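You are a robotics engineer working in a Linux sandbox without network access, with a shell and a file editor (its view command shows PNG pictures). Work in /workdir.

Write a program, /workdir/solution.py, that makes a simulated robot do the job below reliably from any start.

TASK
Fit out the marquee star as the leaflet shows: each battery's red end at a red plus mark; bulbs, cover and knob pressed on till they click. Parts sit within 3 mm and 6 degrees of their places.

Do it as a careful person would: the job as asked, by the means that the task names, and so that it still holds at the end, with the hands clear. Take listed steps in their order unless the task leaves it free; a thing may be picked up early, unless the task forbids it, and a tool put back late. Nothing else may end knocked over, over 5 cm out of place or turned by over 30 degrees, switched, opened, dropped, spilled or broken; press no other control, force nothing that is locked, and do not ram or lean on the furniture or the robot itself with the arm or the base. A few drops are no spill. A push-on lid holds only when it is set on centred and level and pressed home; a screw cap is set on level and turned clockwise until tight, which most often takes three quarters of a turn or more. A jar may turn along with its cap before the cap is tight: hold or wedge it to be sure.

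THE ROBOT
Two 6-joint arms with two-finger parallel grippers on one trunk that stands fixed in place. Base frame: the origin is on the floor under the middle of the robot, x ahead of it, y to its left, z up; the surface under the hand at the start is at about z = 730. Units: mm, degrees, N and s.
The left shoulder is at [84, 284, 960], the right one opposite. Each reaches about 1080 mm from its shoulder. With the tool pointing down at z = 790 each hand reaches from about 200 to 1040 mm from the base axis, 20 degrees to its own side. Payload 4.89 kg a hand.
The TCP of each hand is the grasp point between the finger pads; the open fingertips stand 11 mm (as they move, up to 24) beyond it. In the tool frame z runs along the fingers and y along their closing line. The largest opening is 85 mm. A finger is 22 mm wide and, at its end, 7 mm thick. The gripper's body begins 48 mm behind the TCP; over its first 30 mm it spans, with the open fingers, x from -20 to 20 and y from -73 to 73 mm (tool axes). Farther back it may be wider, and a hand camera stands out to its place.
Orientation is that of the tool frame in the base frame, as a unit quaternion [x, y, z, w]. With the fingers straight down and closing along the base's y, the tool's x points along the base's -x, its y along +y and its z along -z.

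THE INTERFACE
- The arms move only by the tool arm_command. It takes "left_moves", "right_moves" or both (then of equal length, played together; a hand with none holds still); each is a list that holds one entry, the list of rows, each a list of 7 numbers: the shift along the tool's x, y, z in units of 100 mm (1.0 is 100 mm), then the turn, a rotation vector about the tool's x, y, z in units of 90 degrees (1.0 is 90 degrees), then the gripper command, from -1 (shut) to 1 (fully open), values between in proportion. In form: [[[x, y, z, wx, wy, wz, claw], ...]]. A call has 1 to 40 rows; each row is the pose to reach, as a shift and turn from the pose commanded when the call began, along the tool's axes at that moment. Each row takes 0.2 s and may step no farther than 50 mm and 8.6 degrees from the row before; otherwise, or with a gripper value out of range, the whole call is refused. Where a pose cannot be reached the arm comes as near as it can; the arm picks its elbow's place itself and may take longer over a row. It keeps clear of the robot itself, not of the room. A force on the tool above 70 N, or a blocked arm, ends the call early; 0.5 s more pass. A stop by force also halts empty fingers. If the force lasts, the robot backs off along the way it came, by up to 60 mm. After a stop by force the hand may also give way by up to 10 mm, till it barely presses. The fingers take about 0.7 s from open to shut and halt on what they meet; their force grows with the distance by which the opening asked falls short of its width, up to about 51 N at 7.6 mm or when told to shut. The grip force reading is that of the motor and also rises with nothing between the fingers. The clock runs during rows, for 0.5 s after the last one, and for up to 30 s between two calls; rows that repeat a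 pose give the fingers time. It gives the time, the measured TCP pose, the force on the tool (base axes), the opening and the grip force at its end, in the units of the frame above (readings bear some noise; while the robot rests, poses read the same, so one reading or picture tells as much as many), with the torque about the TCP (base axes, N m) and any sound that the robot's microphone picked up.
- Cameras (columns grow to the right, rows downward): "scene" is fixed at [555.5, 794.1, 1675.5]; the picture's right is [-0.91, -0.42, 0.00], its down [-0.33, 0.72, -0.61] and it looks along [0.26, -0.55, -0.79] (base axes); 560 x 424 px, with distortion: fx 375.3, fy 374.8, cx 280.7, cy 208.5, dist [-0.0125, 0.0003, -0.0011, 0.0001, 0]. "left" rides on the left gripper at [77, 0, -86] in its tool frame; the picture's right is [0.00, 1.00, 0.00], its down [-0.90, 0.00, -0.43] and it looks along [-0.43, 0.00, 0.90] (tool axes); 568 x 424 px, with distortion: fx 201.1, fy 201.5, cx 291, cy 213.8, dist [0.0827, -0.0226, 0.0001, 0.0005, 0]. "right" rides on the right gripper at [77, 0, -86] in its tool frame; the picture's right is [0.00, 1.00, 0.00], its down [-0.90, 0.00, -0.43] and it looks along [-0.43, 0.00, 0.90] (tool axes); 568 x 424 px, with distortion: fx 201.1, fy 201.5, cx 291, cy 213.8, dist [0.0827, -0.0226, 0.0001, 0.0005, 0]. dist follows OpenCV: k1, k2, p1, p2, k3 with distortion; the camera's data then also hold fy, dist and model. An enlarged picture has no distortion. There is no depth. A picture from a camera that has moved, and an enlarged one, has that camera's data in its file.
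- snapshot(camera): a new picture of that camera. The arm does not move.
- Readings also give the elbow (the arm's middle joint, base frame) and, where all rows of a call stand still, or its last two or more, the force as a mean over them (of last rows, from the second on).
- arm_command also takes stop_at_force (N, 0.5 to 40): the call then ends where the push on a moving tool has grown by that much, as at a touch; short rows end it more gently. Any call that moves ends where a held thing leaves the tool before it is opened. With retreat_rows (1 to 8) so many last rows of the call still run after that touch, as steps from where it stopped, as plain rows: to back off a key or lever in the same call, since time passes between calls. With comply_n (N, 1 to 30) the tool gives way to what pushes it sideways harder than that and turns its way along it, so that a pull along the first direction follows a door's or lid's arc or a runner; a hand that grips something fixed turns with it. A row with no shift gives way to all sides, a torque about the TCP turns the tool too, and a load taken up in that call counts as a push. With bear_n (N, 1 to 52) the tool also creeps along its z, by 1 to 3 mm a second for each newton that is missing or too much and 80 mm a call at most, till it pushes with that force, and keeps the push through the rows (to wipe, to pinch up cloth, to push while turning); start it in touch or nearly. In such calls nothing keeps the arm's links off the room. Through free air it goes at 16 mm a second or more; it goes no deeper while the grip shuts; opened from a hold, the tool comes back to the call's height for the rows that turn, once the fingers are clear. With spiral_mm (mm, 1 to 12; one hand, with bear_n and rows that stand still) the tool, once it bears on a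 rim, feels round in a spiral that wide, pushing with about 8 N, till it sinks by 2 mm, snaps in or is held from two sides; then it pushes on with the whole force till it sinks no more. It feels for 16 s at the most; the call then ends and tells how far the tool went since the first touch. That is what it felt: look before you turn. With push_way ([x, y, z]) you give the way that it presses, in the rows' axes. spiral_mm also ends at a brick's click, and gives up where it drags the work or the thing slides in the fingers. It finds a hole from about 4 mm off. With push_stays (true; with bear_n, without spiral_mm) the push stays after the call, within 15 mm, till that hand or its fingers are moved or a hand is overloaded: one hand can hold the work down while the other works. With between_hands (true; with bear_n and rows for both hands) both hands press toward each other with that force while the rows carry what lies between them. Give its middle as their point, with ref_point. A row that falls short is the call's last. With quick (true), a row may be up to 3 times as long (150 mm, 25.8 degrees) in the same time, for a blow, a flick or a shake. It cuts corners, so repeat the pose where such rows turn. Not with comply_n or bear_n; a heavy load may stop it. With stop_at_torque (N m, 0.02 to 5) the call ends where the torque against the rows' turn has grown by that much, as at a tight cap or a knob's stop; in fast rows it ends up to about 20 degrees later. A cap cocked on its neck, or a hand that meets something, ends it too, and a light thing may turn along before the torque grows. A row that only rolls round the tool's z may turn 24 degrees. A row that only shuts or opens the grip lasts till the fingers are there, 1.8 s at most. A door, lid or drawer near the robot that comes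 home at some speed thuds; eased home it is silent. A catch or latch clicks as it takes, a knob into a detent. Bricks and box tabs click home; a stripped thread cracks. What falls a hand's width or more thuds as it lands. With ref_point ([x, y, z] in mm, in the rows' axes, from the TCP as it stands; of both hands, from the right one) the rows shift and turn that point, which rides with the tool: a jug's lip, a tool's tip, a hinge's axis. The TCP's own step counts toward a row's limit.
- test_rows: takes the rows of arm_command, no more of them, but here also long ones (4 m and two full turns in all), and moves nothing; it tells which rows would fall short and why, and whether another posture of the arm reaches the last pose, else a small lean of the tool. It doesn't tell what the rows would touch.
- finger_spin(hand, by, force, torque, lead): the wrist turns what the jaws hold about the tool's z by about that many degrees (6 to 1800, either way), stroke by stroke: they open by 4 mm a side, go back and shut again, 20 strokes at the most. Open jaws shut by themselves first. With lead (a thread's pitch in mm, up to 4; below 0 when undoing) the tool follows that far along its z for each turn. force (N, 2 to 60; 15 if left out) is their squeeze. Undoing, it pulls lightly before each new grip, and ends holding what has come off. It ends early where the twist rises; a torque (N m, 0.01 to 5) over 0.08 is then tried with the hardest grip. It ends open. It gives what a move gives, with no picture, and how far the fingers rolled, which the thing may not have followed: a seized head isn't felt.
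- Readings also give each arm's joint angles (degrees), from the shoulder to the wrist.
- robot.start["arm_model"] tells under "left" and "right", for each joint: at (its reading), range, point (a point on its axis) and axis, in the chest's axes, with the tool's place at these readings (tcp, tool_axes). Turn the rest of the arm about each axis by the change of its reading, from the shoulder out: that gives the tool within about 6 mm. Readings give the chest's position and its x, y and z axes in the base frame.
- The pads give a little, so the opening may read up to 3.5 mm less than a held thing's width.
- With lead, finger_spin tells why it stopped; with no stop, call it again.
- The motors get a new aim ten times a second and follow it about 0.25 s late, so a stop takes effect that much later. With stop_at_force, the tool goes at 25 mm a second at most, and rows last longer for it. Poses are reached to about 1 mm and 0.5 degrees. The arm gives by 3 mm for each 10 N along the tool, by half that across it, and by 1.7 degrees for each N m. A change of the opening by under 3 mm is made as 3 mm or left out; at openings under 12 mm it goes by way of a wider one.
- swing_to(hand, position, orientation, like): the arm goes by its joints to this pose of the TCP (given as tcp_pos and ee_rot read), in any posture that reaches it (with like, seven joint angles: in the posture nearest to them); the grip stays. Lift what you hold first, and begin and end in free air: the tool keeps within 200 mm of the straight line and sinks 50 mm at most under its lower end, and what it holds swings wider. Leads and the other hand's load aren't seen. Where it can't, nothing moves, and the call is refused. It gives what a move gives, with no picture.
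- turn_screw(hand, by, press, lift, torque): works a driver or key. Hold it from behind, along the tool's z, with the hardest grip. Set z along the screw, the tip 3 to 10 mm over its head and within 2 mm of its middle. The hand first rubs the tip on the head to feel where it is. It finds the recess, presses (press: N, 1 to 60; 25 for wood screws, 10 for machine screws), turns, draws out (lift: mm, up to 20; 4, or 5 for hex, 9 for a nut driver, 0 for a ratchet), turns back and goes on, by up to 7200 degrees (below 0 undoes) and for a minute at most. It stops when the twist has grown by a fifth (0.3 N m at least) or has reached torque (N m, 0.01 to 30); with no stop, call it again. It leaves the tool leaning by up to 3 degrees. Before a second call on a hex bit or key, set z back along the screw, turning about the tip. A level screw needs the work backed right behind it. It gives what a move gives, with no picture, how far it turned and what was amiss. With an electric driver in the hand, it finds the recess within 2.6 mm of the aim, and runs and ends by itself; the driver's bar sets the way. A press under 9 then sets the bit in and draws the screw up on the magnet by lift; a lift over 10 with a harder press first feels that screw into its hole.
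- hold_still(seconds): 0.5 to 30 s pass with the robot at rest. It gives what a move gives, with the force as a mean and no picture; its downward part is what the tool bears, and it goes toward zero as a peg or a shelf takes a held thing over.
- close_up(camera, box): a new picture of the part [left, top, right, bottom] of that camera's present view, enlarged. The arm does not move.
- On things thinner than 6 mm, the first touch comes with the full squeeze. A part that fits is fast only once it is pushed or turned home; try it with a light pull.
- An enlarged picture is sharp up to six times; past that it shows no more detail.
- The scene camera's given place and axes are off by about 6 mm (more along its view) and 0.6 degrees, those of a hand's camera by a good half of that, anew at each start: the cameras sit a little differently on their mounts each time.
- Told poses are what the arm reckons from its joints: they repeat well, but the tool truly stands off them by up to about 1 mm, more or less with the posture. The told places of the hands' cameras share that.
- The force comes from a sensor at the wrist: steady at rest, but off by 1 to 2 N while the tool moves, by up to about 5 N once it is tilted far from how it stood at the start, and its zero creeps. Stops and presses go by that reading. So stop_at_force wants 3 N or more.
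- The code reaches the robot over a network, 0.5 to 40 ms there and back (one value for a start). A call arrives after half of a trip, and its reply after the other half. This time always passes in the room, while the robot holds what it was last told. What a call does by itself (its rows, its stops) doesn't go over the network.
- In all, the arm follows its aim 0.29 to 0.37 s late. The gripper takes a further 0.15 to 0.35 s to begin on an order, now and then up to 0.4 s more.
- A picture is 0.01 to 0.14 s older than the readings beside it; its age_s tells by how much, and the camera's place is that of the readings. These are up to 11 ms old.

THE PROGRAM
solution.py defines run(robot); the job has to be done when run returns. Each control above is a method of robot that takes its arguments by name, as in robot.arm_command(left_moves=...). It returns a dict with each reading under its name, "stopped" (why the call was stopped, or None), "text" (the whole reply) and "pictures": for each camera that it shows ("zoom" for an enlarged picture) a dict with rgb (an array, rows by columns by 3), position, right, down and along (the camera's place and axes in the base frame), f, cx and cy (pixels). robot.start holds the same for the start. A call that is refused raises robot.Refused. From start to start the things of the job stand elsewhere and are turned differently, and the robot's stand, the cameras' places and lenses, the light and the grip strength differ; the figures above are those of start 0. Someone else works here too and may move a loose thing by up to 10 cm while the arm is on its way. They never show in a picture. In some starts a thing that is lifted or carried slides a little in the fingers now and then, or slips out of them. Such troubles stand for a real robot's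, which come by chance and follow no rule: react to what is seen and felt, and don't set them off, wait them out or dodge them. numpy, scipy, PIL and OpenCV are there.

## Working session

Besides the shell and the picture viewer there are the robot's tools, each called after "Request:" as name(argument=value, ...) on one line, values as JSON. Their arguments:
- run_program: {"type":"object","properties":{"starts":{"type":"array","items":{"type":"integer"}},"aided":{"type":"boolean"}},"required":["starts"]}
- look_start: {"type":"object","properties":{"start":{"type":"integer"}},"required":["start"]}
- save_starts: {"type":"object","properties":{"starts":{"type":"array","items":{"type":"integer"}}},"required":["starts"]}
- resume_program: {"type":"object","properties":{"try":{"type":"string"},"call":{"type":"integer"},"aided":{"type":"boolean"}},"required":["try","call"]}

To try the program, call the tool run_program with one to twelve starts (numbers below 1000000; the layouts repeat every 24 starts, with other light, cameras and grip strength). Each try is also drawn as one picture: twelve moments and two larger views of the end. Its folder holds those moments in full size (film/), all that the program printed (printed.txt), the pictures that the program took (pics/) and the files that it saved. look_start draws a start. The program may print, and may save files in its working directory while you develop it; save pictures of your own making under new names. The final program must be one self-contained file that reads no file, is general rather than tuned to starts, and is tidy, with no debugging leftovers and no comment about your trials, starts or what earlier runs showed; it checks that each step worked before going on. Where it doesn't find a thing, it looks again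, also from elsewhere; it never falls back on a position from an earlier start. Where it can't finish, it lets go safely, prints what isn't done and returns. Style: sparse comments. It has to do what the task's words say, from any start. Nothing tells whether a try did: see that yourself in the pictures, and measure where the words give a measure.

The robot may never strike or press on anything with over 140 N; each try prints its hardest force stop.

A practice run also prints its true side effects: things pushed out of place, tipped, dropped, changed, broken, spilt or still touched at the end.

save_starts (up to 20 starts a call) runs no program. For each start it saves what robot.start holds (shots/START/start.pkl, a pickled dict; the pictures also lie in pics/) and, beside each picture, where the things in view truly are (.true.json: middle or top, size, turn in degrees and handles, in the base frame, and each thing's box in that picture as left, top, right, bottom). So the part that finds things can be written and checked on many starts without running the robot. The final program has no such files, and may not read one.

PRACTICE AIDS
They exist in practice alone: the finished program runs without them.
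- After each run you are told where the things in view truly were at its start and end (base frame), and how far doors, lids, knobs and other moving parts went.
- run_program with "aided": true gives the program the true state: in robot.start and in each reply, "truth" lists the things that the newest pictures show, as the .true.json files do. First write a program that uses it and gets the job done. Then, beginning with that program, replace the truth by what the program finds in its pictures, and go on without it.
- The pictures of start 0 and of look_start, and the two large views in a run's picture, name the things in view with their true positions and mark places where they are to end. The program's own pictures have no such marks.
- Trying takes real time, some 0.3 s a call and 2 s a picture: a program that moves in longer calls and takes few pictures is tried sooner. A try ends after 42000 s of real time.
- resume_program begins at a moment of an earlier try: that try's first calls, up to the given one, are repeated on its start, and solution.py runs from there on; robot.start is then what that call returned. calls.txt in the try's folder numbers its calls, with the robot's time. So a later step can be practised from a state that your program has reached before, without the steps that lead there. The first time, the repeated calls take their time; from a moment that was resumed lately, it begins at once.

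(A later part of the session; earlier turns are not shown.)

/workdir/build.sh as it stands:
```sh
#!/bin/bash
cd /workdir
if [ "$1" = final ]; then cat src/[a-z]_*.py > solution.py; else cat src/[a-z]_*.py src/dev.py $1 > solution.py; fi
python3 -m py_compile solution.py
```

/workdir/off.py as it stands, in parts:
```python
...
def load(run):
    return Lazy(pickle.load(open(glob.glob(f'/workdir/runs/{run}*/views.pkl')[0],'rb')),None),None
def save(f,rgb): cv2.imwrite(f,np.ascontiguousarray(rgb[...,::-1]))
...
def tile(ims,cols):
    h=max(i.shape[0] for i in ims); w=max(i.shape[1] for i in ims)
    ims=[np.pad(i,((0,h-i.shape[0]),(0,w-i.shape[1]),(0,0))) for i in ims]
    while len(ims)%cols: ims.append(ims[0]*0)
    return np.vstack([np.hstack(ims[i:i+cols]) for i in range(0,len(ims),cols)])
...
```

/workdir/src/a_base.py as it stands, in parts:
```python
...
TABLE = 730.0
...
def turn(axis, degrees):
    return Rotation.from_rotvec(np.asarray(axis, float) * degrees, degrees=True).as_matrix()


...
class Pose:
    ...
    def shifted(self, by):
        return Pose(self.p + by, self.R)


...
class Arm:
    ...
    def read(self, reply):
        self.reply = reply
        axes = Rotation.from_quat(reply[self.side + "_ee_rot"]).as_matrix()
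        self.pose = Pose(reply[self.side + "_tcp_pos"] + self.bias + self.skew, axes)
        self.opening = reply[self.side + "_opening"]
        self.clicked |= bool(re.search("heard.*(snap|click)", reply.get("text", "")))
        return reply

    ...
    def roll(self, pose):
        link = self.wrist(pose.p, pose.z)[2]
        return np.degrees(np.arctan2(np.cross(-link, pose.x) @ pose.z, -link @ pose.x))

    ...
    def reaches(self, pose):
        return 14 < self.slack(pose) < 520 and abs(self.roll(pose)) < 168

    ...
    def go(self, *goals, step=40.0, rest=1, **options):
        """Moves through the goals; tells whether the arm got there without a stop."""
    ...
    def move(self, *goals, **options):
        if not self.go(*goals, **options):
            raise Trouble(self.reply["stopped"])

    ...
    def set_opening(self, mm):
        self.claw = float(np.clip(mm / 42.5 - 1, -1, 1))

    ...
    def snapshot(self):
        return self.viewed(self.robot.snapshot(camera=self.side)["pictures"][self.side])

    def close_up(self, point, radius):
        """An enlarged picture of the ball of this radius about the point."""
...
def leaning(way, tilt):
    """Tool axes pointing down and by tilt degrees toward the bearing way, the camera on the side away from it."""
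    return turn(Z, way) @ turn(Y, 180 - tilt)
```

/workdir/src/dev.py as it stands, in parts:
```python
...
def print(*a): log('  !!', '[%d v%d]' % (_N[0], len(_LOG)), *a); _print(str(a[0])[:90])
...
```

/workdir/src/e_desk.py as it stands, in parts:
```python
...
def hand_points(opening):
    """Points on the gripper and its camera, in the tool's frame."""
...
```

```bash
cd /workdir && cat src/b_outline.py src/c_star.py off.py sheet.py sumry.py sub.py
```

```text
# ---------------------------------------------------------------- shapes and their outlines

def box(xs, ys, zs):
    return np.array(list(itertools.product(xs, ys, zs)), float)


def lathe(profile, n=28):
    """Points of a body turned about z; the profile lists (radius, z)."""
    a = np.arange(n) * 2 * np.pi / n
    return np.concatenate([np.column_stack([r * np.cos(a), r * np.sin(a), np.full(n, z)]) for r, z in profile])


def fingertip(opening):
    """How far the fingertips stand beyond the TCP."""
    return np.sqrt(57.15 ** 2 - (opening / 2 - 5.1) ** 2) - 32.4


def finger_bodies(opening):
    tip, y = fingertip(opening), opening / 2
    bodies = [box((-21, 21), (-30, 30), (-60, -47))]
    for s in (1, -1):
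        bodies += [box((-12, 12), (s * (y - 1), s * (y + 9)), (tip - 38, tip + 1)),
                   box((-9, 9), (s * y, s * (y + 15)), (tip - 38, tip - 5)),
                   np.vstack([box((-16, 16), (s * y, s * (y + 32)), (tip - 38,)), box((-21, 21), (s * 6, s * 72), (-75,))])]
    return bodies


def silhouette(view, bodies, grow=0):
    mask = np.zeros(view.rgb.shape[:2], np.uint8)
    for body in bodies:
        hull = cv2.convexHull(np.clip(view.project(body), -20000, 20000).round().astype(np.int32))
        cv2.fillConvexPoly(mask, hull, 1)
    return cv2.dilate(mask, np.ones((2 * grow + 1,) * 2, np.uint8)) > 0


def behind_fingers(view, grow=2):
    return silhouette(view, [view.tool(body) for body in finger_bodies(view.opening)], grow)


class Outline:
    """The outline of a convex body in a picture whose likeness is high inside the body and low around it."""

    def __init__(self, view, likeness, body, hidden=None, beside=(), least=0.12, seen=None):
        self.view, self.likeness, self.body = view, likeness, body
        self.hidden = behind_fingers(view) if hidden is None else hidden
        self.beside, self.least, self.seen = beside, least, seen

    def match(self, bodies, reach):
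        """Looks for the edge within reach mm of where the bodies put it."""
        view, points = self.view, bodies[self.body]
        pixels = view.project(points)
        self.scale = view.scale_at(points.mean(0))
        hull = cv2.convexHull(pixels.astype(np.float32), returnPoints=False).ravel()
        sides = pixels[np.roll(hull, -1)] - pixels[hull]
        lengths = np.linalg.norm(sides, axis=1) + 1e-9
        ends = np.cumsum(lengths)
        n = int(np.clip(ends[-1] / max(2.5, 1.2 * self.scale), 12, 120))
        along = (np.arange(n) + 0.5) * ends[-1] / n
        k = np.searchsorted(ends, along)
        self.i, self.j, self.s = hull[k], np.roll(hull, -1)[k], 1 - (ends[k] - along)[:, None] / lengths[k, None]
        normal = sides[k, ::-1] * [1, -1] / lengths[k, None]
        spots = self.spots(bodies)
        at = view.project(spots)
        width = int(np.ceil(max(reach * self.scale, 2.0))) + 4
        offsets = np.arange(-width, width + 0.1, 0.5)
        lines = (at[:, None] + offsets[:, None] * normal[:, None]).astype(np.float32)
        likeness, rgb = (cv2.remap(image, lines, None, cv2.INTER_LINEAR, borderMode=cv2.BORDER_REPLICATE)
                         for image in (self.likeness, view.shades))
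        drop = -12 * ndimage.gaussian_filter1d(likeness, 4.5, axis=1, order=1, mode="nearest")
        contrast = 5 * np.linalg.norm(ndimage.gaussian_filter1d(rgb, 1.6, axis=1, order=1, mode="nearest"), axis=2)
        peak = contrast >= ndimage.maximum_filter1d(contrast, 3, axis=1)
        score = np.clip(drop, 0, 0.6) * np.sqrt(np.minimum(contrast, 0.3)) * peak * (1 - 0.6 * (offsets / width) ** 2)
        best, rows = 8 + np.argmax(score[:, 8:-8], axis=1), np.arange(n)
        a, b, c = (contrast[rows, best + d] for d in (-1, 0, 1))
        shift = offsets[best] + 0.5 * np.clip((a - c) / np.minimum(2 * (a - 2 * b + c), -1e-6), -1, 1)
        edge = at + shift[:, None] * normal
        hidden = self.hidden | silhouette(view, [bodies[m] for m in self.beside], 2) if self.beside else self.hidden
        free = view.shows(at) & view.shows(edge)
        for uv in (at, edge):
            uv = np.clip(uv.round().astype(int), 0, np.array(hidden.shape[::-1]) - 1)
            free &= ~hidden[uv[:, 1], uv[:, 0]]
        if self.seen:
            free &= self.seen(spots, view.pose.p)
        good = free & peak[rows, best] & (b > 0.04) & (drop[rows, best] > self.least)
        self.sought = int(free.sum())
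        self.i, self.j, self.s, self.normal, self.edge = self.i[good], self.j[good], self.s[good], normal[good], edge[good]

    def spots(self, bodies):
        points = bodies[self.body]
        return points[self.i] * (1 - self.s) + points[self.j] * self.s

    def misfit(self, bodies):
        return np.sum((self.view.project(self.spots(bodies)) - self.edge) * self.normal, 1) / self.scale


def fit_outlines(outlines, bodies_at, spread, reaches=(4, 2, 1), extra=None, start=None):
    """Finds the numbers x, each within about its spread of zero, for which bodies_at(x) fits the outlines."""
    spread = np.array(spread, float)
    x = np.zeros(len(spread)) if start is None else np.array(start, float)
    for reach in reaches:
        bodies = bodies_at(x)
        for outline in outlines:
            outline.match(bodies, reach)
        matched = [outline for outline in outlines if len(outline.i)]
        soft = max(0.25, reach / 4)

        def residuals(x):
            bodies = bodies_at(x)
            r = np.concatenate([outline.misfit(bodies) for outline in matched] + [[]])
            return np.concatenate([np.sign(r) * soft * np.sqrt(np.log1p((r / soft) ** 2)), x / spread, extra(x) if extra else []])

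        x = least_squares(residuals, x, method="lm", max_nfev=12 * (len(x) + 1), xtol=1e-4, ftol=1e-4).x
    bodies = bodies_at(x)
    for outline in outlines:
        outline.agreed = int(np.sum(np.abs(outline.misfit(bodies)) < max(0.7, 0.8 / outline.scale)))
    return x


def agreement(outlines):
    """The share of the visible outline that lies on an edge."""
    return sum(o.agreed for o in outlines) / max(sum(o.sought for o in outlines), 10)


def is_certain(outlines):
    return agreement(outlines) > 0.58 and sum(o.agreed for o in outlines) > 40


def nudged(pose, x):
    """The pose shifted by x[:3] mm and turned about its origin by x[3:6] degrees."""
    return Pose(pose.p + x[:3], Rotation.from_rotvec(x[3:6], degrees=True).as_matrix() @ pose.R)


# ---------------------------------------------------------------- the star
# Its frame stands on the table under the middle socket, with x toward the tip opposite the base.

SOCKET_TOP, RIM_TOP, BASE_TOP, BAY_TOP = 21.0, 26.0, 21.8, 28.3
SOCKETS = np.array([[0.0, 0, 0]] + [r * heading(72 * k) for r in (50, 100) for k in range(5)])
SOCKET = lathe([(9.4, 11.8), (9.4, SOCKET_TOP)], 24)
BAY_AT, SHAFT_AT = np.array([-140.0, 35, 0]), np.array([-140.0, -55, 0])
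BAY = box((-22, 22), (-31, 31), (BASE_TOP, BAY_TOP)) + BAY_AT
BASE = box((-170, -110), (-100, 100), (0, BASE_TOP))


def star_polygon(tip, notch):
    return np.array([(notch if k % 2 else tip) * heading(36 * k) for k in range(10)])


def over_rim(spots, eye, star):
    """Which spots inside the star are not hidden by its rim."""
    spots, eye = star.inv()(spots), star.inv()(eye)
    crossing = spots + (eye - spots) * ((RIM_TOP - spots[:, 2:]) / (eye[2] - spots[:, 2:]))
    inner = star_polygon(137, 66.5)[:, :2].astype(np.float32)
    return np.array([cv2.pointPolygonTest(inner, (float(x), float(y)), False) > 0 for x, y, _ in crossing], bool)


class Plan:
    """A map of the table seen from above: rows run along x, columns along y."""

    def __init__(self, xs, ys, cell):
        self.cell, self.corner = cell, np.array([xs[0], ys[0]], float)
        x, y = np.meshgrid(np.arange(*xs, cell), np.arange(*ys, cell), indexing="ij")
        self.xy = np.stack([x, y], -1).astype(float)
        self.shape = x.shape

    def index(self, points):
        ij = np.round((np.asarray(points)[..., :2] - self.corner) / self.cell).astype(int)
        return np.clip(ij[..., 0], 0, self.shape[0] - 1), np.clip(ij[..., 1], 0, self.shape[1] - 1)

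    def polygon(self, points, convex=True):
        corners = np.round((np.asarray(points)[:, 1::-1] - self.corner[::-1]) / self.cell * 8).astype(np.int32)
        mask = np.zeros(self.shape, np.uint8)
        cv2.fillPoly(mask, [cv2.convexHull(corners) if convex else corners], 1, shift=3)
        return mask > 0

    def seen(self, view, z, image=None):
        """The picture laid on the level z, and where it shows that level."""
        points = np.dstack([self.xy, np.full(self.shape, z)])
        pixels = view.project(points).astype(np.float32)
        u, v = pixels[..., 0], pixels[..., 1]
        valid = view.shows(pixels) & (unit(points - view.pose.p) @ view.pose.z > 0.5)
        valid &= cv2.remap(behind_fingers(view, 5).astype(np.uint8), u, v, cv2.INTER_NEAREST) == 0
        return cv2.remap(view.rgb if image is None else image, u, v, cv2.INTER_LINEAR), valid


def star_template(yaw):
    plan, pose = Plan((-200, 201), (-200, 201), 4), Pose(R=turn(Z, yaw))
    pale = plan.polygon(pose(star_polygon(125, 62)), False) | plan.polygon(pose(BASE))
    around = ndimage.binary_dilation(pale, iterations=6) & ~ndimage.binary_dilation(pale, iterations=1)
    dark = plan.polygon(pose(BAY))
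    for at in SOCKETS:
        dark |= plan.polygon(pose(SOCKET + at))
    pale &= ~dark
    return (pale / pale.sum() - 0.5 * dark / dark.sum() - 0.5 * around / around.sum()).astype(np.float32)


def spot_star(view, yaws):
    """The star's rough pose by its pale face and base."""
    plan = Plan((450, 1300), (-550, 750), 4)
    rgb, valid = plan.seen(view, TABLE + 15)
    if valid.sum() < 3000:
        return None
    low = rgb.min(2).astype(np.float32)
    pale = np.where(valid, np.clip(low / np.percentile(low[valid], 97), 0.45, 0.8) - 0.6, -0.05).astype(np.float32) / 0.35
    best = (0.2, None)
    for yaw in yaws:
        _, score, _, (j, i) = cv2.minMaxLoc(cv2.filter2D(pale, -1, star_template(yaw), borderType=cv2.BORDER_CONSTANT))
        if score > best[0]:
            best = (score, Pose([*plan.xy[i, j], TABLE], turn(Z, yaw)))
    return best[1]


def darkness(view):
    value = view.rgb.max(2).astype(np.float32)
    return 1 - value / np.percentile(value, 85)


def star_bodies(star):
    return [star(SOCKET + at) for at in SOCKETS] + [star(BAY)]


def star_outlines(view, star, filled=(), covered=False):
    """Outlines of the empty sockets and of the open battery bay."""
    dark, hidden, eye = darkness(view), behind_fingers(view, 4), view.pose.p
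    outlines = [Outline(view, dark, k, hidden, seen=lambda spots, eye: over_rim(spots, eye, star))
                for k in range(len(SOCKETS)) if k not in filled and view.shows(view.project(star(SOCKETS[k] + 15 * Z)))]
    return outlines + ([] if covered else [Outline(view, dark, len(SOCKETS), hidden)])


def slid(star, x):
    return Pose(star.p + x[:3], turn(Z, x[3]) @ star.R)


def calibrate(arm, views, star):
    """Fits the mount of the arm's camera and the star's pose to views from all round; gives the star, or None."""
    groups = [star_outlines(view, star) for view in views]

    def bodies_at(x):
        arm.correction = nudged(Pose(), x[4:])
        return star_bodies(slid(star, x))

    x = fit_outlines(sum(groups, []), bodies_at, [20, 20, 3, 5, 4, 4, 4, 0.5, 0.5, 0.5], (9, 6, 3, 1.5, 1))
    if len(groups) > 2 and min(map(agreement, groups)) > 0.6:
        return slid(star, x)
    arm.correction = Pose()


def white_of(views, star):
    """The colour cast of a camera, from the star's white base."""
    spots = star(box((-160, -140, -125), (-35, -25, -15, 80), (BASE_TOP,)))
    shades = []
    for view in views:
        pixels = view.project(spots)
        u, v = pixels[view.shows(pixels)].round().astype(int).T
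        rgb = cv2.blur(view.rgb, (5, 5))[v, u].astype(np.float32)
        rgb = rgb[(rgb.max(1) < 250) & (rgb.min(1) > 100)]
        shades += list(rgb / rgb.mean(1, keepdims=True))
    return np.median(shades, 0) if shades else np.ones(3, np.float32)
import glob,pickle,sys,json
for f in sorted(glob.glob('/workdir/src/[a-z]_*.py')): exec(compile(open(f).read(),f,'exec'))
np.set_printoptions(precision=2,suppress=True,linewidth=170)
class FA:
    def __init__(s,side,m): s.side=side; s.mount=Pose(*m); s.correction=Pose(); s.opening=85; s.bias=np.zeros(3); s.white=np.ones(3,np.float32)
class Lazy:
    def __init__(s,ds,arms): s.ds,s.arms=ds,arms
    def __len__(s): return len(s.ds)
    def __getitem__(s,i):
        if isinstance(i,slice): return [s[k] for k in range(*i.indices(len(s)))]
        d=s.ds[i]; a=FA(d['side'],d['mount']); a.correction=Pose(*d['corr']); a.white=d.get('white',a.white)
        later=[e for e in s.ds[i:i+20] if e['side']==d['side']][-1]; a.correction=Pose(*later['corr']); a.white=later.get('white',a.white)
        R=d['told'][1]
        v=View(dict(rgb=cv2.imdecode(d['png'],1),position=np.array(d['told'][0]),right=R[:,0],along=R[:,2],f=d['f'][0],fy=d['f'][1],cx=d['c'][0],cy=d['c'][1],dist=d['dist']),a)
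        v.c=np.array(d['c']); v.opening=d['opening']; v.tag=d['tag']; v.d=d; return v
def load(run):
    return Lazy(pickle.load(open(glob.glob(f'/workdir/runs/{run}*/views.pkl')[0],'rb')),None),None
def save(f,rgb): cv2.imwrite(f,np.ascontiguousarray(rgb[...,::-1]))
def ortho(v,o,ex,ey,xr,yr,s=3,grid=10):
    xs=np.arange(xr[0],xr[1],1/s); ys=np.arange(yr[0],yr[1],1/s)
    P=np.asarray(o)+xs[None,:,None]*ex+ys[:,None,None]*ey
    uv=v.project(P).astype(np.float32)
    im=cv2.remap(v.rgb,uv[...,0],uv[...,1],cv2.INTER_LINEAR)
    if grid:
        im=(255*(im/255.)**0.6).astype(np.uint8); g=im.copy()
        for x in range(int(np.ceil(xr[0]/grid))*grid,int(xr[1]),grid):
            cv2.line(g,(int((x-xr[0])*s),0),(int((x-xr[0])*s),9999),(0,255,255),1)
        for y in range(int(np.ceil(yr[0]/grid))*grid,int(yr[1]),grid):
            cv2.line(g,(0,int((y-yr[0])*s)),(9999,int((y-yr[0])*s)),(0,255,255),1)
        im=cv2.addWeighted(im,.7,g,.3,0)
        for x in range(int(np.ceil(xr[0]/grid/2))*grid*2,int(xr[1]),grid*2): cv2.putText(im,str(x),(int((x-xr[0])*s)-8,12),0,.4,(255,0,0),1)
        for y in range(int(np.ceil(yr[0]/grid/2))*grid*2,int(yr[1]),grid*2): cv2.putText(im,str(y),(0,int((y-yr[0])*s)+4),0,.4,(255,0,0),1)
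    return im
def tile(ims,cols):
    h=max(i.shape[0] for i in ims); w=max(i.shape[1] for i in ims)
    ims=[np.pad(i,((0,h-i.shape[0]),(0,w-i.shape[1]),(0,0))) for i in ims]
    while len(ims)%cols: ims.append(ims[0]*0)
    return np.vstack([np.hstack(ims[i:i+cols]) for i in range(0,len(ims),cols)])
def draw(im,v,body,col=(0,255,0),s=1):
    uv=(v.project(body)+.5)*s-.5; h=cv2.convexHull((uv*16).round().astype(np.int32))
    cv2.polylines(im,[h],True,col,1,cv2.LINE_AA,4); return im
def big(v,s=2): return cv2.resize(v.rgb,None,fx=s,fy=s,interpolation=cv2.INTER_CUBIC)
def state(run,call):
    exec(open('/workdir/src/dev.py').read().split('_init = Job')[0].replace("_wrap('snapshot'); _wrap('close_up')",""),globals())
    return load_job(pickle.load(open(glob.glob(f'/workdir/runs/{run}*/states.pkl')[0],'rb'))[call],None)
from off import *
run=sys.argv[1]; vs,arms=load(run)
sel=eval('np.r_[%s]'%sys.argv[2]) if len(sys.argv)>2 else range(len(vs))
cols=int(sys.argv[3]) if len(sys.argv)>3 else 6
ims=[]
for i in sel:
    v=vs[i]; im=v.rgb.copy(); s=min(1,1700/568/cols)
    im=cv2.resize(im,None,fx=s,fy=s,interpolation=cv2.INTER_AREA)
    cv2.putText(im,'%d %s %s c%d'%(i,v.tag,v.arm.side[0],v.d['call']),(3,12),0,.42,(255,255,0),1); ims.append(im)
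save('/tmp/a.png',tile(ims,cols))
import sys,glob,re
for d in sorted(glob.glob(f'/workdir/runs/{sys.argv[1]}*')):
    try: L=open(d+'/log.txt').read().split('\n')
    except Exception as e: print(d,e); continue
    print('#',d.split('/')[-1],'relays',sum('choose_rest' in l for l in L),'drags',sum(l.startswith('  drag') for l in L))
    out=[l.strip()[:170] for l in L if '!!' in l or 'FAILED' in l or 'Error' in l and ' ? ' not in l or 'short' in l or 'left the' in l or 'thud' in l or 'leant' in l or 'False [' in l and 'sight' in l]
    for l in out[:int(sys.argv[2]) if len(sys.argv)>2 else 14]: print('   ',l)
    if len(out)>14: print('    ...',len(out),out[-2:])
def sub(f,a,b,n=1):
    f=f if '/' in f else [g for g in __import__('glob').glob('/workdir/src/*.py') if g.split('/')[-1].startswith(f+'_') or g.endswith('/'+f+'.py')][0]
    s=open(f).read(); assert a in s,(f,a); assert n==0 or s.count(a)==1,(f,a,s.count(a)); open(f,'w').write(s.replace(a,b))
```

```bash
cd /workdir && for s in 1 2 3 5 7 9 10; do echo "# $s"; grep -B4 "fingers met" runs/024_start$s/log.txt | cut -c1-200; done; ls runs/024_start5; head -5 runs/024_start5/calls.txt | cut -c1-400
```

```text
# 1
  choose_pick v107 [728. 317. 753.] [ 0.5   0.87 -0.01] ('left', True, array([-0.45, -0.79, -0.41]), np.float64(-5.6), np.float64(5.3))
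    [457] pick [ 0.3  0.3 33.2] F[-0.4  4.4 -2.2] 
    [460] pick [ 0.4 -0.   1.7] F[-1.2  4.3 -2.2] 
  pick v108 [0.1 0.1 0. ] 100.0 36.4
  !! [460 v108] outer green bulb: the fingers met something
# 2
  choose_pick v69 [792. -20. 743.] [-0.77 -0.64 -0.02] ('left', True, array([ 0.71,  0.58, -0.41]), np.float64(-2.5), np.float64(4.1))
    [296] pick [ 0.4 -0.2 34.1] F[ 0.4 -1.4  2.7] 
    [299] pick [-0.1  0.7  2.3] F[ 0.6 -1.   2.9] 
  pick v70 [-0.1 -0.   0. ] 100.0 36.7
  !! [299 v70] outer red bulb: the fingers met something
--
  choose_pick v102 [772. -20. 744.] [ 0.5  -0.87 -0.01] ('right', True, array([-0.45,  0.79, -0.41]), np.float64(-4.7), np.float64(4.8))
    [439] pick [ 0.3 -0.4 33.9] F[-0.8  2.5  0.9] 
    [442] pick [ 0.7  0.4 11.7] F[-0.5  2.8  1.1] 
  pick v103 [0.1 0.3 0. ] 100.0 36.4
  !! [442 v103] outer purple bulb: the fingers met something
# 3
  sight_star v21 True [ 1.4  0.  -0.3  0. ] 89.8 [811.41  50.04 729.72] 0.054049980440221704
  choose_pick v24 [ 821. -439.  749.] [-0.08  0.23  0.97] ('right', True, array([-0.12,  0.33, -0.93]), np.float64(-7.6), np.float64(15.1))
    [55] pick [ 0.6 -0.2  5.9] F[ 0.5  0.4 -0.2] 
  pick v25 [-0.1  0.1 -0. ] 58.5 36.3
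  !! [55 v25] middle yellow bulb: the fingers met something
--
  choose_pick v78 [728. 188. 743.] [0.5  0.87 0.01] ('left', True, array([-0.45, -0.78, -0.43]), np.float64(-2.6), np.float64(2.5))
    [309] pick [-0.2  0.3 34. ] F[ 3.6  1.7 -3.3] 
    [312] pick [-0.4  0.1  9. ] F[ 4.2  2.  -1.6] 
  pick v79 [-0.3 -0.1  0. ] 100.0 37.0
  !! [312 v79] outer red bulb: the fingers met something
--
  choose_pick v86 [727. 186. 743.] [0.51 0.86 0.02] ('left', True, array([-0.46, -0.77, -0.44]), np.float64(-2.6), np.float64(2.4))
    [342] pick [-0.5  0.2 34.5] F[ 3.9  1.9 -2.9] 
    [345] pick [ 0.1 -0.2  7.6] F[ 4.2  1.7 -3. ] 
  pick v87 [-0.4 -0.   0. ] 100.0 37.0
  !! [345 v87] outer red bulb: the fingers met something
# 5
  choose_pick v28 [763. -20. 743.] [-0.18 -0.98 -0.01] ('right', True, array([ 0.15,  0.81, -0.56]), np.float64(-3.6), np.float64(3.4))
    [84] pick [-0.1  0.8 33.4] F[1.1 3.3 3.6] 
    [87] pick [ 0.3 -0.5  9.3] F[0.8 2.9 3.7] 
  pick v29 [ 0.5 -0.   0.1] 100.0 36.0
  !! [87 v29] inner red bulb: the fingers met something
# 7
  choose_pick v69 [ 728. -100.  744.] [ 0.5  -0.86 -0.  ] ('right', True, array([-0.46,  0.78, -0.42]), np.float64(-5.5), np.float64(5.2))
    [285] pick [ 0.7  0.  34.1] F[ 3.2 -1.8  2.7] 
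    [288] pick [-0.5  0.2 11.7] F[ 3.  -1.9  2.9] 
  pick v70 [-0.3 -0.3 -0. ] 100.0 37.1
  !! [288 v70] outer red bulb: the fingers met something
--
  choose_pick v77 [ 728. -100.  744.] [ 0.51 -0.86  0.01] ('right', True, array([-0.46,  0.78, -0.43]), np.float64(-5.0), np.float64(4.8))
    [320] pick [-0.3  0.2 33.7] F[ 3.5 -2.1  2.1] 
    [323] pick [ 0.2 -0.3  9.6] F[ 3.  -1.8  2.2] 
  pick v78 [ 0.6 -0.2 -0.1] 100.0 36.8
  !! [323 v78] outer red bulb: the fingers met something
# 9
  choose_pick v81 [759. 236. 743.] [0.5  0.86 0.01] ('left', True, array([-0.45, -0.78, -0.43]), np.float64(-3.8), np.float64(3.6))
    [329] pick [ 0.2 -0.3 34.5] F[-0.1  0.1 -1.3] 
    [332] pick [ 0.9 -0.   9.3] F[-0.3  0.3 -1.4] 
  pick v82 [-0.1 -0.5  0. ] 100.0 36.9
  !! [332 v82] outer red bulb: the fingers met something
# 10
    [368] t=685 pick ["left hand out of reach, approached as far as the arm can: row 17 (row 17: the arm would meet the robot's body; short by 4.0 mm and 6.0 degrees)"]
    [369] pick [-0.3  0.2 33.7] F[2.8 2.8 1.6] 
    [372] pick [-0.2  0.2  3. ] F[3.6 3.3 1.4] 
  pick v88 [0.7 0.5 0.1] 100.0 36.4
  !! [372 v88] outer red bulb: the fingers met something
calls.txt
film
film.png
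log.txt
pics
printed.txt
solution.py
states.pkl
views.pkl
1 2.3 s arm_command
2 2.3 s snapshot
3 5.0 s arm_command
4 5.0 s close_up
5 8.5 s arm_command
```

```bash
cd /workdir && cat > /tmp/m.py <<'E'
import pickle, numpy as np
np.set_printoptions(precision=1,suppress=True,linewidth=170)
s=pickle.load(open('shots/0/start.pkl','rb'))
print(s.keys())
for k,v in s['arm_model'].items(): print(k, v if not isinstance(v,dict) else {a:np.array(b) for a,b in v.items()})
print(s['text'][:1500])
E
./py /tmp/m.py
```

```text
dict_keys(['stopped', 'text', 't', 'left_tcp_pos', 'left_ee_rot', 'left_wrist_force', 'left_ft_torque', 'left_opening', 'left_gripper_force', 'left_joint angles', 'left_elbow', 'right_tcp_pos', 'right_ee_rot', 'right_wrist_force', 'right_ft_torque', 'right_opening', 'right_gripper_force', 'right_joint angles', 'right_elbow', 'chest position', 'chest axes', 'pictures', 'arm_model'])
left {'at': array([-10. ,  -8.5,   0. , 109. , 100.5,  90. , -10.1]), 'range': array([[-170.,  170.],
       [ -95.,  112.],
       [   0.,    0.],
       [   2.,  164.],
       [ -66.,  273.],
       [-170.,  170.],
       [-175.,  175.]]), 'point': array([[ 60. , 420. ,   0. ],
       [ 84. , 284.1,   0. ],
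       [ 84. , 284.1,   0. ],
       [ -0.9, 402.1, 420.3],
       [378.7, 469.1, 348.9],
       [400.8, 344.1, 348.9],
       [499.3, 361.4, 249. ]]), 'axis': array([[ 0. ,  0. , -1. ],
       [-0.2,  1. ,  0. ],
       [ 0. ,  0. ,  0. ],
       [-0.2,  1. ,  0. ],
       [ 0.2, -1. ,  0. ],
       [ 1. ,  0.2,  0. ],
       [-0. ,  0. ,  1. ]]), 'slides': array([False, False, False, False, False, False, False]), 'tcp': array([499.4, 361.4, 106.9]), 'tool_axes': array([[-1.,  0., -0.],
       [ 0.,  1., -0.],
       [ 0., -0., -1.]])}
right {'at': array([ 6.2, 12.3,  0. , 85.6, 98. , 90.1,  6.2]), 'range': array([[-170.,  170.],
       [ -95.,  112.],
       [   0.,    0.],
       [   2.,  164.],
       [ -66.,  273.],
       [-170.,  170.],
       [-175.,  175.]]), 'point': array([[  60. , -420. ,    0. ],
       [  45.1, -282.8,    0. ],
       [  45.1, -282.8,    0. ],
       [ 149.5, -403.3,  415.2],
       [ 535.4, -361.4,  360.9],
       [ 521.7, -235.1,  360.9],
       [ 621.2, -224.6,  260.9]]), 'axis': array([[ 0. ,  0. ,  1. ],
       [-0.1,  1. ,  0. ],
       [ 0. ,  0. ,  0. ],
       [-0.1,  1. ,  0. ],
       [ 0.1, -1. ,  0. ],
       [-1. , -0.1,  0. ],
       [ 0. , -0. , -1. ]]), 'slides': array([False, False, False, False, False, False, False]), 'tcp': array([ 621.2, -224.9,  118.9]), 'tool_axes': array([[-1.,  0., -0.],
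       [ 0.,  1., -0.],
       [ 0., -0., -1.]])}
t: 0.0
left_tcp_pos: [499.5, 361.3, 1066.8]
left_ee_rot: [0.001, 1.0, 0.0, 0.0]
left_wrist_force: [0.0, 0.0, 0.0]
left_ft_torque: [0.0, 0.0, 0.0]
left_opening: 85.1
left_gripper_force: 0.1
left_joint angles: [-10.0, -8.5, 0.0, 109.0, 100.5, 90.0, -10.1]
left_elbow: [-1.1, 402.0, 1380.1]
right_tcp_pos: [621.3, -225.0, 1079.0]
right_ee_rot: [0.0, 1.0, -0.001, 0.0]
right_wrist_force: [0.0, 0.0, 0.0]
right_ft_torque: [0.0, 0.0, 0.0]
right_opening: 85.1
right_gripper_force: 0.0
right_joint angles: [6.2, 12.3, 0.0, 85.6, 98.0, 90.1, 6.2]
right_elbow: [148.9, -403.0, 1375.0]
chest position: [-0.0, 0.2, 959.9]
chest axes: [[1.0, 0.0, 0.0], [0.0, 1.0, 0.0], [0.0, 0.0, 1.0]]
```

```bash
cd /workdir && ls runs/024_start7/pics | head; ls runs/024_start7/pics | wc -l; ls runs/024_start7/film; sed -n '283,292p' runs/024_start7/calls.txt; sed -n '/== outer red/,/== outer blue/p' runs/024_start7/log.txt | cut -c1-220; df -h . | tail -1
```

```text
000_left.json
000_left.png
000_right.json
000_right.png
000_scene.json
000_scene.png
002_left.json
002_left.png
004_zoom.json
004_zoom.png
296
00_0s.png
01_44s.png
02_81s.png
03_134s.png
04_189s.png
05_269s.png
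06_375s.png
07_519s.png
08_683s.png
09_844s.png
10_991s.png
11_1154s.png
283 528.5 s close_up
284 533.0 s arm_command
285 534.5 s arm_command
286 534.5 s close_up
287 535.6 s arm_command
288 537.4 s arm_command
289 538.8 s arm_command
290 541.5 s arm_command
291 541.6 s snapshot
292 546.5 s arm_command
== outer red bulb [call 261, view 63]
  choose_pick v65 [ 805. -331.  753.] [ 0.38 -0.92 -0.  ] ('right', False, array([-0.,  0., -1.]), np.float64(-3.8), np.float64(7.0))
    [269] pick [-0.2 -0.2  0.2] F[ 0.5 -0.6 -0.2] 
  pick v66 [-0.   0.4  0. ] 86.9 28.1
  choose_rest v66 [726. -96. 763.] [-0.  0. -1.] -9.9
    [273] lay_down [-0.1  0.3 24.1] F[ 0.2 -0.8 -0.4] 
  check_hold v67 [ 0.2 -0.   0.4  0.  -0.1 -0. ] 73.8 28.1
    [275] lay_down [-0.1 -0.6  5.5] F[-0.1 -0.9 -0.5] 
    [276] lay_down [ 0.  -0.3 -0.2] F[-0.1 -0.5  0.5] 
  choose_pick v69 [ 728. -100.  744.] [ 0.5  -0.86 -0.  ] ('right', True, array([-0.46,  0.78, -0.42]), np.float64(-5.5), np.float64(5.2))
    [285] pick [ 0.7  0.  34.1] F[ 3.2 -1.8  2.7] 
    [288] pick [-0.5  0.2 11.7] F[ 3.  -1.9  2.9] 
  pick v70 [-0.3 -0.3 -0. ] 100.0 37.1
  !! [288 v70] outer red bulb: the fingers met something
  sight_star v71 True [ 2.   0.1 -0.3  0. ] 79.7 [811.95  50.1  729.65] -0.100391976688626
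  choose_pick v73 [ 728. -100.  743.] [ 0.49 -0.87 -0.01] ('right', False, array([-0.01,  0.01, -1.  ]), np.float64(-2.3), np.float64(17.0))
    [302] pick [ 0.4 -0.2 -0.4] F[ 0.9 -0.5 -0.4] 
  pick v74 [ 0.2 -0.4 -0. ] 86.9 28.1
  choose_rest v74 [726. -96. 762.] [ 0. -0. -1.] -11.1
    [306] lay_down [-0.2  0.1 23.6] F[ 0.4 -0.6 -0.6] 
  check_hold v75 [-0.1 -0.  -0.1 -0.  -0.1 -0. ] 73.8 28.1
    [308] lay_down [-0.4 -0.1  6.3] F[ 0.2 -0.7  0. ] 
    [309] lay_down [ 0.1 -0.7 -0.1] F[ 0.4 -0.8 -0.7] 
  choose_pick v77 [ 728. -100.  744.] [ 0.51 -0.86  0.01] ('right', True, array([-0.46,  0.78, -0.43]), np.float64(-5.0), np.float64(4.8))
    [320] pick [-0.3  0.2 33.7] F[ 3.5 -2.1  2.1] 
    [323] pick [ 0.2 -0.3  9.6] F[ 3.  -1.8  2.2] 
  pick v78 [ 0.6 -0.2 -0.1] 100.0 36.8
  !! [323 v78] outer red bulb: the fingers met something
  sight_star v79 True [ 1.8  0.3 -0.1 -0. ] 79.9 [811.84  50.27 729.92] -0.14208394427676319
  choose_pick v81 [ 728. -100.  743.] [ 0.51 -0.86  0.03] ('right', True, array([-0.41,  0.69, -0.59]), np.float64(-2.2), np.float64(4.8))
    [332] pick [ 0.1 -0.6 33.2] F[ 2.2 -1.7  2. ] 
    [335] pick [-0.1  0.1  0.3] F[ 2.8 -1.7  2.2] 
  pick v82 [ 0.4 -0.4 -0. ] 100.0 28.1
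  check_hold v83 [-0.1 -0.   0.2  0.   0.5 -0. ] 83.0 28.1
  track_star v84 [ 0.1  0.8 -0.1 -0.2] 91.4 128
    [343] set_in [0.2 0.5 1.8] F[ 0.8 -1.1  0.8] 
    [348] touch [0.3 0.4 0.8] F[ 1.  -1.4  1.2] 
    [349] bear 24 h -0.8 F[-0.8 -2.  23.6] ['heard: snap']
== outer blue bulb [call 350, view 84]
/dev/vda        252G  2.9G   79G   4% /
```

```bash
cd /workdir && cat > solution.py <<'E'
import numpy as np, cv2
from scipy.spatial.transform import Rotation
def run(robot):
    r=robot.start
    p0=np.array(r['right_tcp_pos'])
    print(r['right_tcp_pos'], r['right_joint angles'], r['right_wrist_force'])
    claw=36.5/42.5-1
    for k in range(9):
        R=Rotation.from_quat(r['right_ee_rot']).as_matrix()
        d=(np.array([0,0,-(16 if k==0 else 2)])@R)/100
        r=robot.arm_command(right_moves=[[[*map(float,d),0,0,0,claw]]*3])
        print(np.round(np.array(r['right_tcp_pos'])-p0,1), r['right_wrist_force'], r['right_ft_torque'], r['stopped'])
        if k==4:
            robot.close_up(camera='scene',box=[200,100,420,266]); robot.snapshot(camera='right'); robot.snapshot(camera='scene')
    print(r['text'][-600:])
E
```

```text
(no output)
```

Request:
resume_program(try="024_start7", call=287)

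```text
start 7: the program ran to its end; ended at 546 s after 12 calls; force stops 0; side effects: star right is still touched; picture: runs/025_start7/film.png
truly, at the start (base frame, mm): marquee star middle [799.0, 50.0, 747.0], turned -90.0 degrees; star battery middle [683.0, -228.0, 750.0], turned -87.0 degrees; star battery middle [688.0, -333.0, 750.0], turned -87.0 degrees; marquee bulb middle [842.0, -407.0, 753.0], turned -10.0 degrees; marquee bulb middle [707.0, 313.0, 753.0], turned 50.0 degrees; marquee bulb middle [801.0, -266.0, 753.0], turned -145.0 degrees; marquee bulb middle [954.0, 346.0, 744.0], turned -5.0 degrees; marquee bulb middle [873.0, -178.0, 753.0], turned 6.0 degrees; marquee bulb middle [736.0, 404.0, 753.0], turned 110.0 degrees; marquee bulb middle [803.0, -327.0, 753.0], turned 22.0 degrees; marquee bulb middle [880.0, 424.0, 753.0], turned 63.0 degrees; marquee bulb middle [927.0, -332.0, 744.0], turned -108.0 degrees; marquee bulb middle [801.0, 357.0, 753.0], turned 139.0 degrees; marquee bulb middle [905.0, 281.0, 753.0], turned 107.0 degrees; battery cover middle [643.0, 325.0, 748.0], turned 83.0 degrees; dimmer knob middle [674.0, 216.0, 739.0], turned 65.0 degrees
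truly, at the end (base frame, mm): marquee star middle [799.0, 50.0, 747.0], turned -90.0 degrees; star battery middle [683.0, -228.0, 750.0], turned -87.0 degrees; star battery middle [688.0, -333.0, 750.0], turned -87.0 degrees; marquee bulb middle [812.0, 50.0, 761.0], turned 91.0 degrees; marquee bulb middle [862.0, 50.0, 761.0], turned 90.0 degrees; marquee bulb middle [827.0, 2.0, 761.0], turned 138.0 degrees; marquee bulb middle [771.0, 21.0, 761.0], turned 90.0 degrees; marquee bulb middle [771.0, 79.0, 761.0], turned 91.0 degrees; marquee bulb middle [736.0, 404.0, 753.0], turned 110.0 degrees; marquee bulb middle [725.0, -96.0, 744.0], turned 30.0 degrees; marquee bulb middle [880.0, 424.0, 753.0], turned 63.0 degrees; marquee bulb middle [927.0, -332.0, 744.0], turned -108.0 degrees; marquee bulb middle [801.0, 357.0, 753.0], turned 139.0 degrees; marquee bulb middle [827.0, 97.0, 761.0], turned 126.0 degrees; battery cover middle [643.0, 325.0, 748.0], turned 83.0 degrees; dimmer knob middle [674.0, 216.0, 739.0], turned 65.0 degrees
[735.1, -114.4, 783.3] [-1.3, 62.5, 0.0, 57.6, 71.7, 39.3, 34.6] [3.0, -1.7, 3.0]
[  0.1   0.  -16.2] [3.2, -2.1, 2.9] [-0.24, 0.02, 0.25] None
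[  0.1   0.  -18.3] [2.8, -2.1, 2.9] [-0.24, 0.0, 0.21] None
[  0.   -0.1 -20.3] [3.2, -1.9, 2.9] [-0.25, 0.04, 0.27] None
[  0.    0.2 -21.9] [2.6, -1.7, 4.3] [-0.36, -0.04, 0.21] None
[  0.1   0.1 -23. ] [1.9, 0.0, 8.1] [-0.66, -0.16, 0.2] None
[  0.4   0.2 -23.6] [1.0, -0.8, 11.0] [-0.92, -0.31, 0.11] None
[  0.3   0.5 -24.7] [1.2, 1.3, 13.7] [-1.13, -0.36, 0.17] None
[  0.2   0.6 -25.6] [-0.2, 2.1, 17.4] [-1.48, -0.5, 0.17] None
[  0.7   0.6 -26.5] [-2.1, 2.1, 20.4] [-1.74, -0.6, 0.01] None
s: [-30.7, -12.9, 0.0, 116.4, 103.5, 90.2, -30.8]
left_elbow: [-18.0, 366.0, 1373.9]
right_tcp_pos: [735.8, -113.8, 756.8]
right_ee_rot: [0.432, 0.74, 0.257, -0.447]
right_wrist_force: [-2.1, 2.1, 20.4]
right_mean force: [-2.23, 2.36, 20.9]
right_ft_torque: [-1.74, -0.6, 0.01]
right_opening: 37.1
right_gripper_force: 0.0
right_joint angles: [-1.0, 63.2, 0.0, 59.8, 78.9, 40.5, 38.5]
right_elbow: [439.0, -420.0, 1152.0]
right joints allow a turn about the tool's z of: [140.0, -210.0]
chest position: [-0.6, -0.0, 959.9]
chest axes: [[1.0, 0.0, 0.0006], [0.0, 1.0, -0.0002], [-0.0006, 0.0002, 1.0]]
```

```bash
cd /workdir && ./build.sh && ls runs/025_start7/pics runs/025_start7/film && cat > /tmp/v.py <<'E'
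from off import *
import glob
fs=sorted(glob.glob('/workdir/runs/025_start7/pics/*.png'))
print(fs)
ims=[cv2.imread(f)[...,::-1] for f in fs if 'zoom' in f or 'right' in f][-2:]
ims=[cv2.resize(i,None,fx=1.5,fy=1.5) for i in ims]
save('/tmp/a.png',tile(ims,2))
E
./py /tmp/v.py
```

```text
runs/025_start7/film:
00_0s.png
01_29s.png
02_56s.png
03_88s.png
04_113s.png
05_141s.png
06_179s.png
07_223s.png
08_285s.png
09_375s.png
10_465s.png
11_546s.png

runs/025_start7/pics:
338_zoom.json
338_zoom.png
339_right.json
339_right.png
340_scene.json
340_scene.png
['/workdir/runs/025_start7/pics/338_zoom.png', '/workdir/runs/025_start7/pics/339_right.png', '/workdir/runs/025_start7/pics/340_scene.png']
```

View /tmp/a.png

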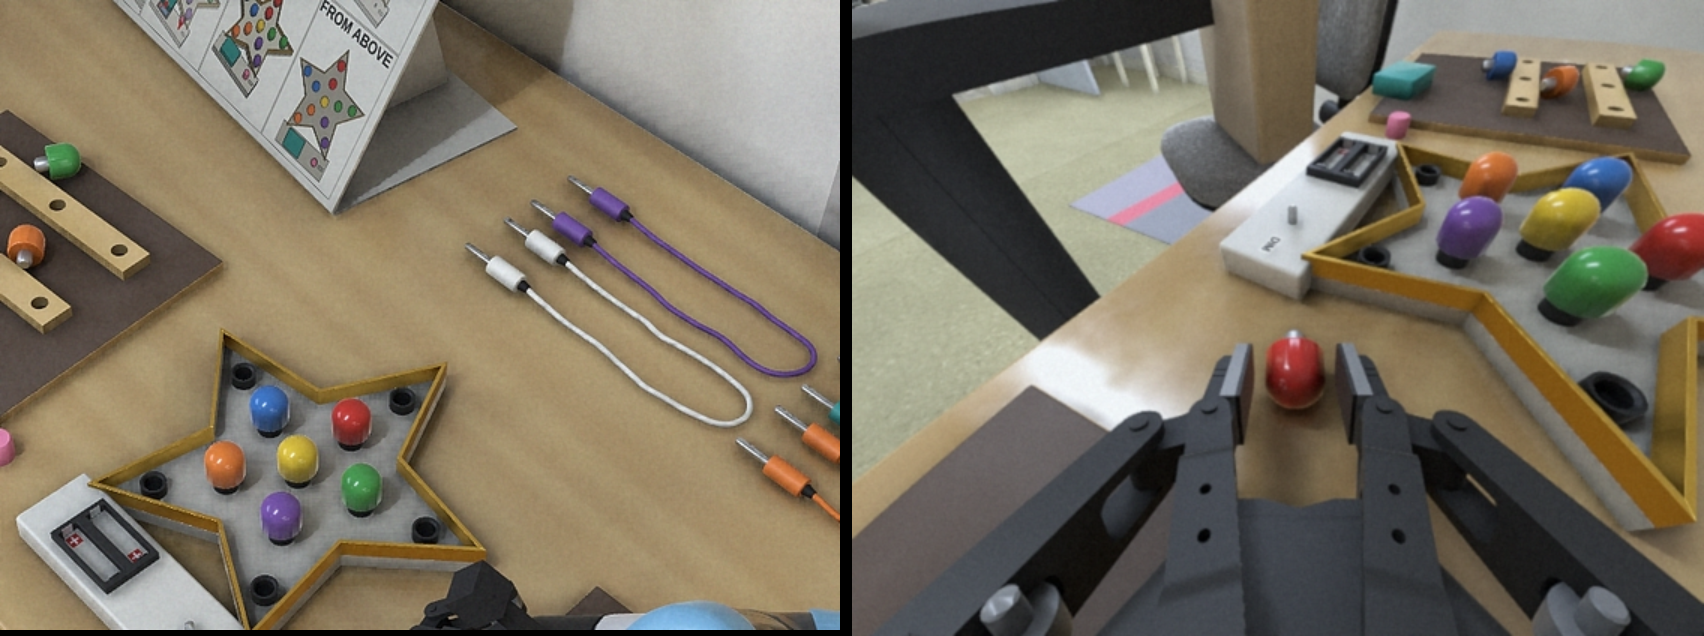

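View /workdir/runs/025_start7/film.png

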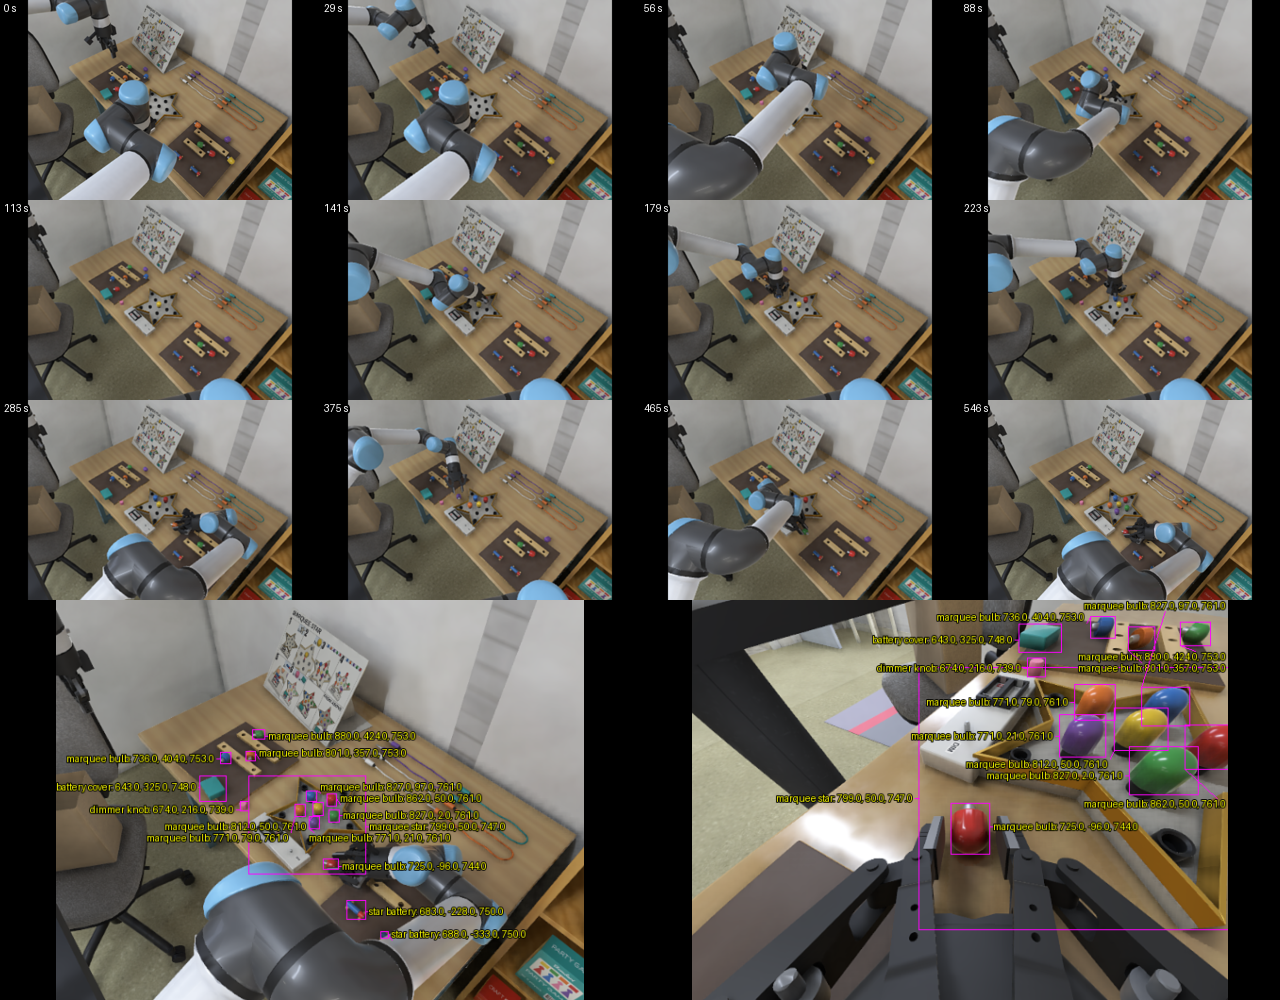

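```bash
cd /workdir
cat > exp/hull.py <<'E'
def run(robot):
    np.set_printoptions(precision=1, suppress=True)
    arm = Arm(robot, "left")
    arm.set_opening(36)
    def wrench():
        r = robot.hold_still(seconds=0.6); arm.read(r)
        return np.array(r["left_wrist_force"]), np.array(r["left_ft_torque"])
    at = np.array([880.0, 600, 900])
    for tilt, spin in ((55,180),(65,180),(75,180),(85,180),(75,135),(75,90),(85,90),(65,90),(75,45),(40,0),(50,0),(65,0)):
        R = leaning(0, tilt) @ turn(Z, spin if spin < 180 else 180)
        pose = Pose(at, R)
        if not arm.reaches(pose):
            R = leaning(0, tilt) @ turn(Z, -spin); pose = Pose(at, R)
        try:
            if abs(arm.roll(pose)) > 168:
                R = leaning(20, tilt) @ turn(Z, spin); pose = Pose(at, R)
            arm.move(pose)
            low = (hand_points(36) @ R.T)[:, 2].min()
            model = Pose([*at[:2], TABLE - low], R)
            arm.move(model.shifted(35 * Z), step=20, rest=2)
            F0, T0 = wrench()
            hit = not arm.go(model.shifted(-6 * Z), step=2, stop_at_force=4)
            z = arm.pose.p[2]
            arm.go(arm.pose.shifted(-4 * Z), step=1)
            F, T = wrench(); F -= F0; T -= T0
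            r0 = np.cross(F, T) / (F @ F) * 1000
            r = r0 + F / F[2] * (TABLE - arm.pose.p[2] - r0[2])
            print(tilt, spin, round(arm.roll(pose)), hit, 'above model %.1f' % (z - model.p[2]), 'tcp %.1f' % (z - TABLE), 'F', F, 'contact', r @ arm.pose.R)
            arm.move(pose, step=20)
        except Exception as e:
            print(tilt, spin, repr(e)[:100])
E
cat src/[a-z]_*.py exp/hull.py > solution.py
```

```text
(no output)
```

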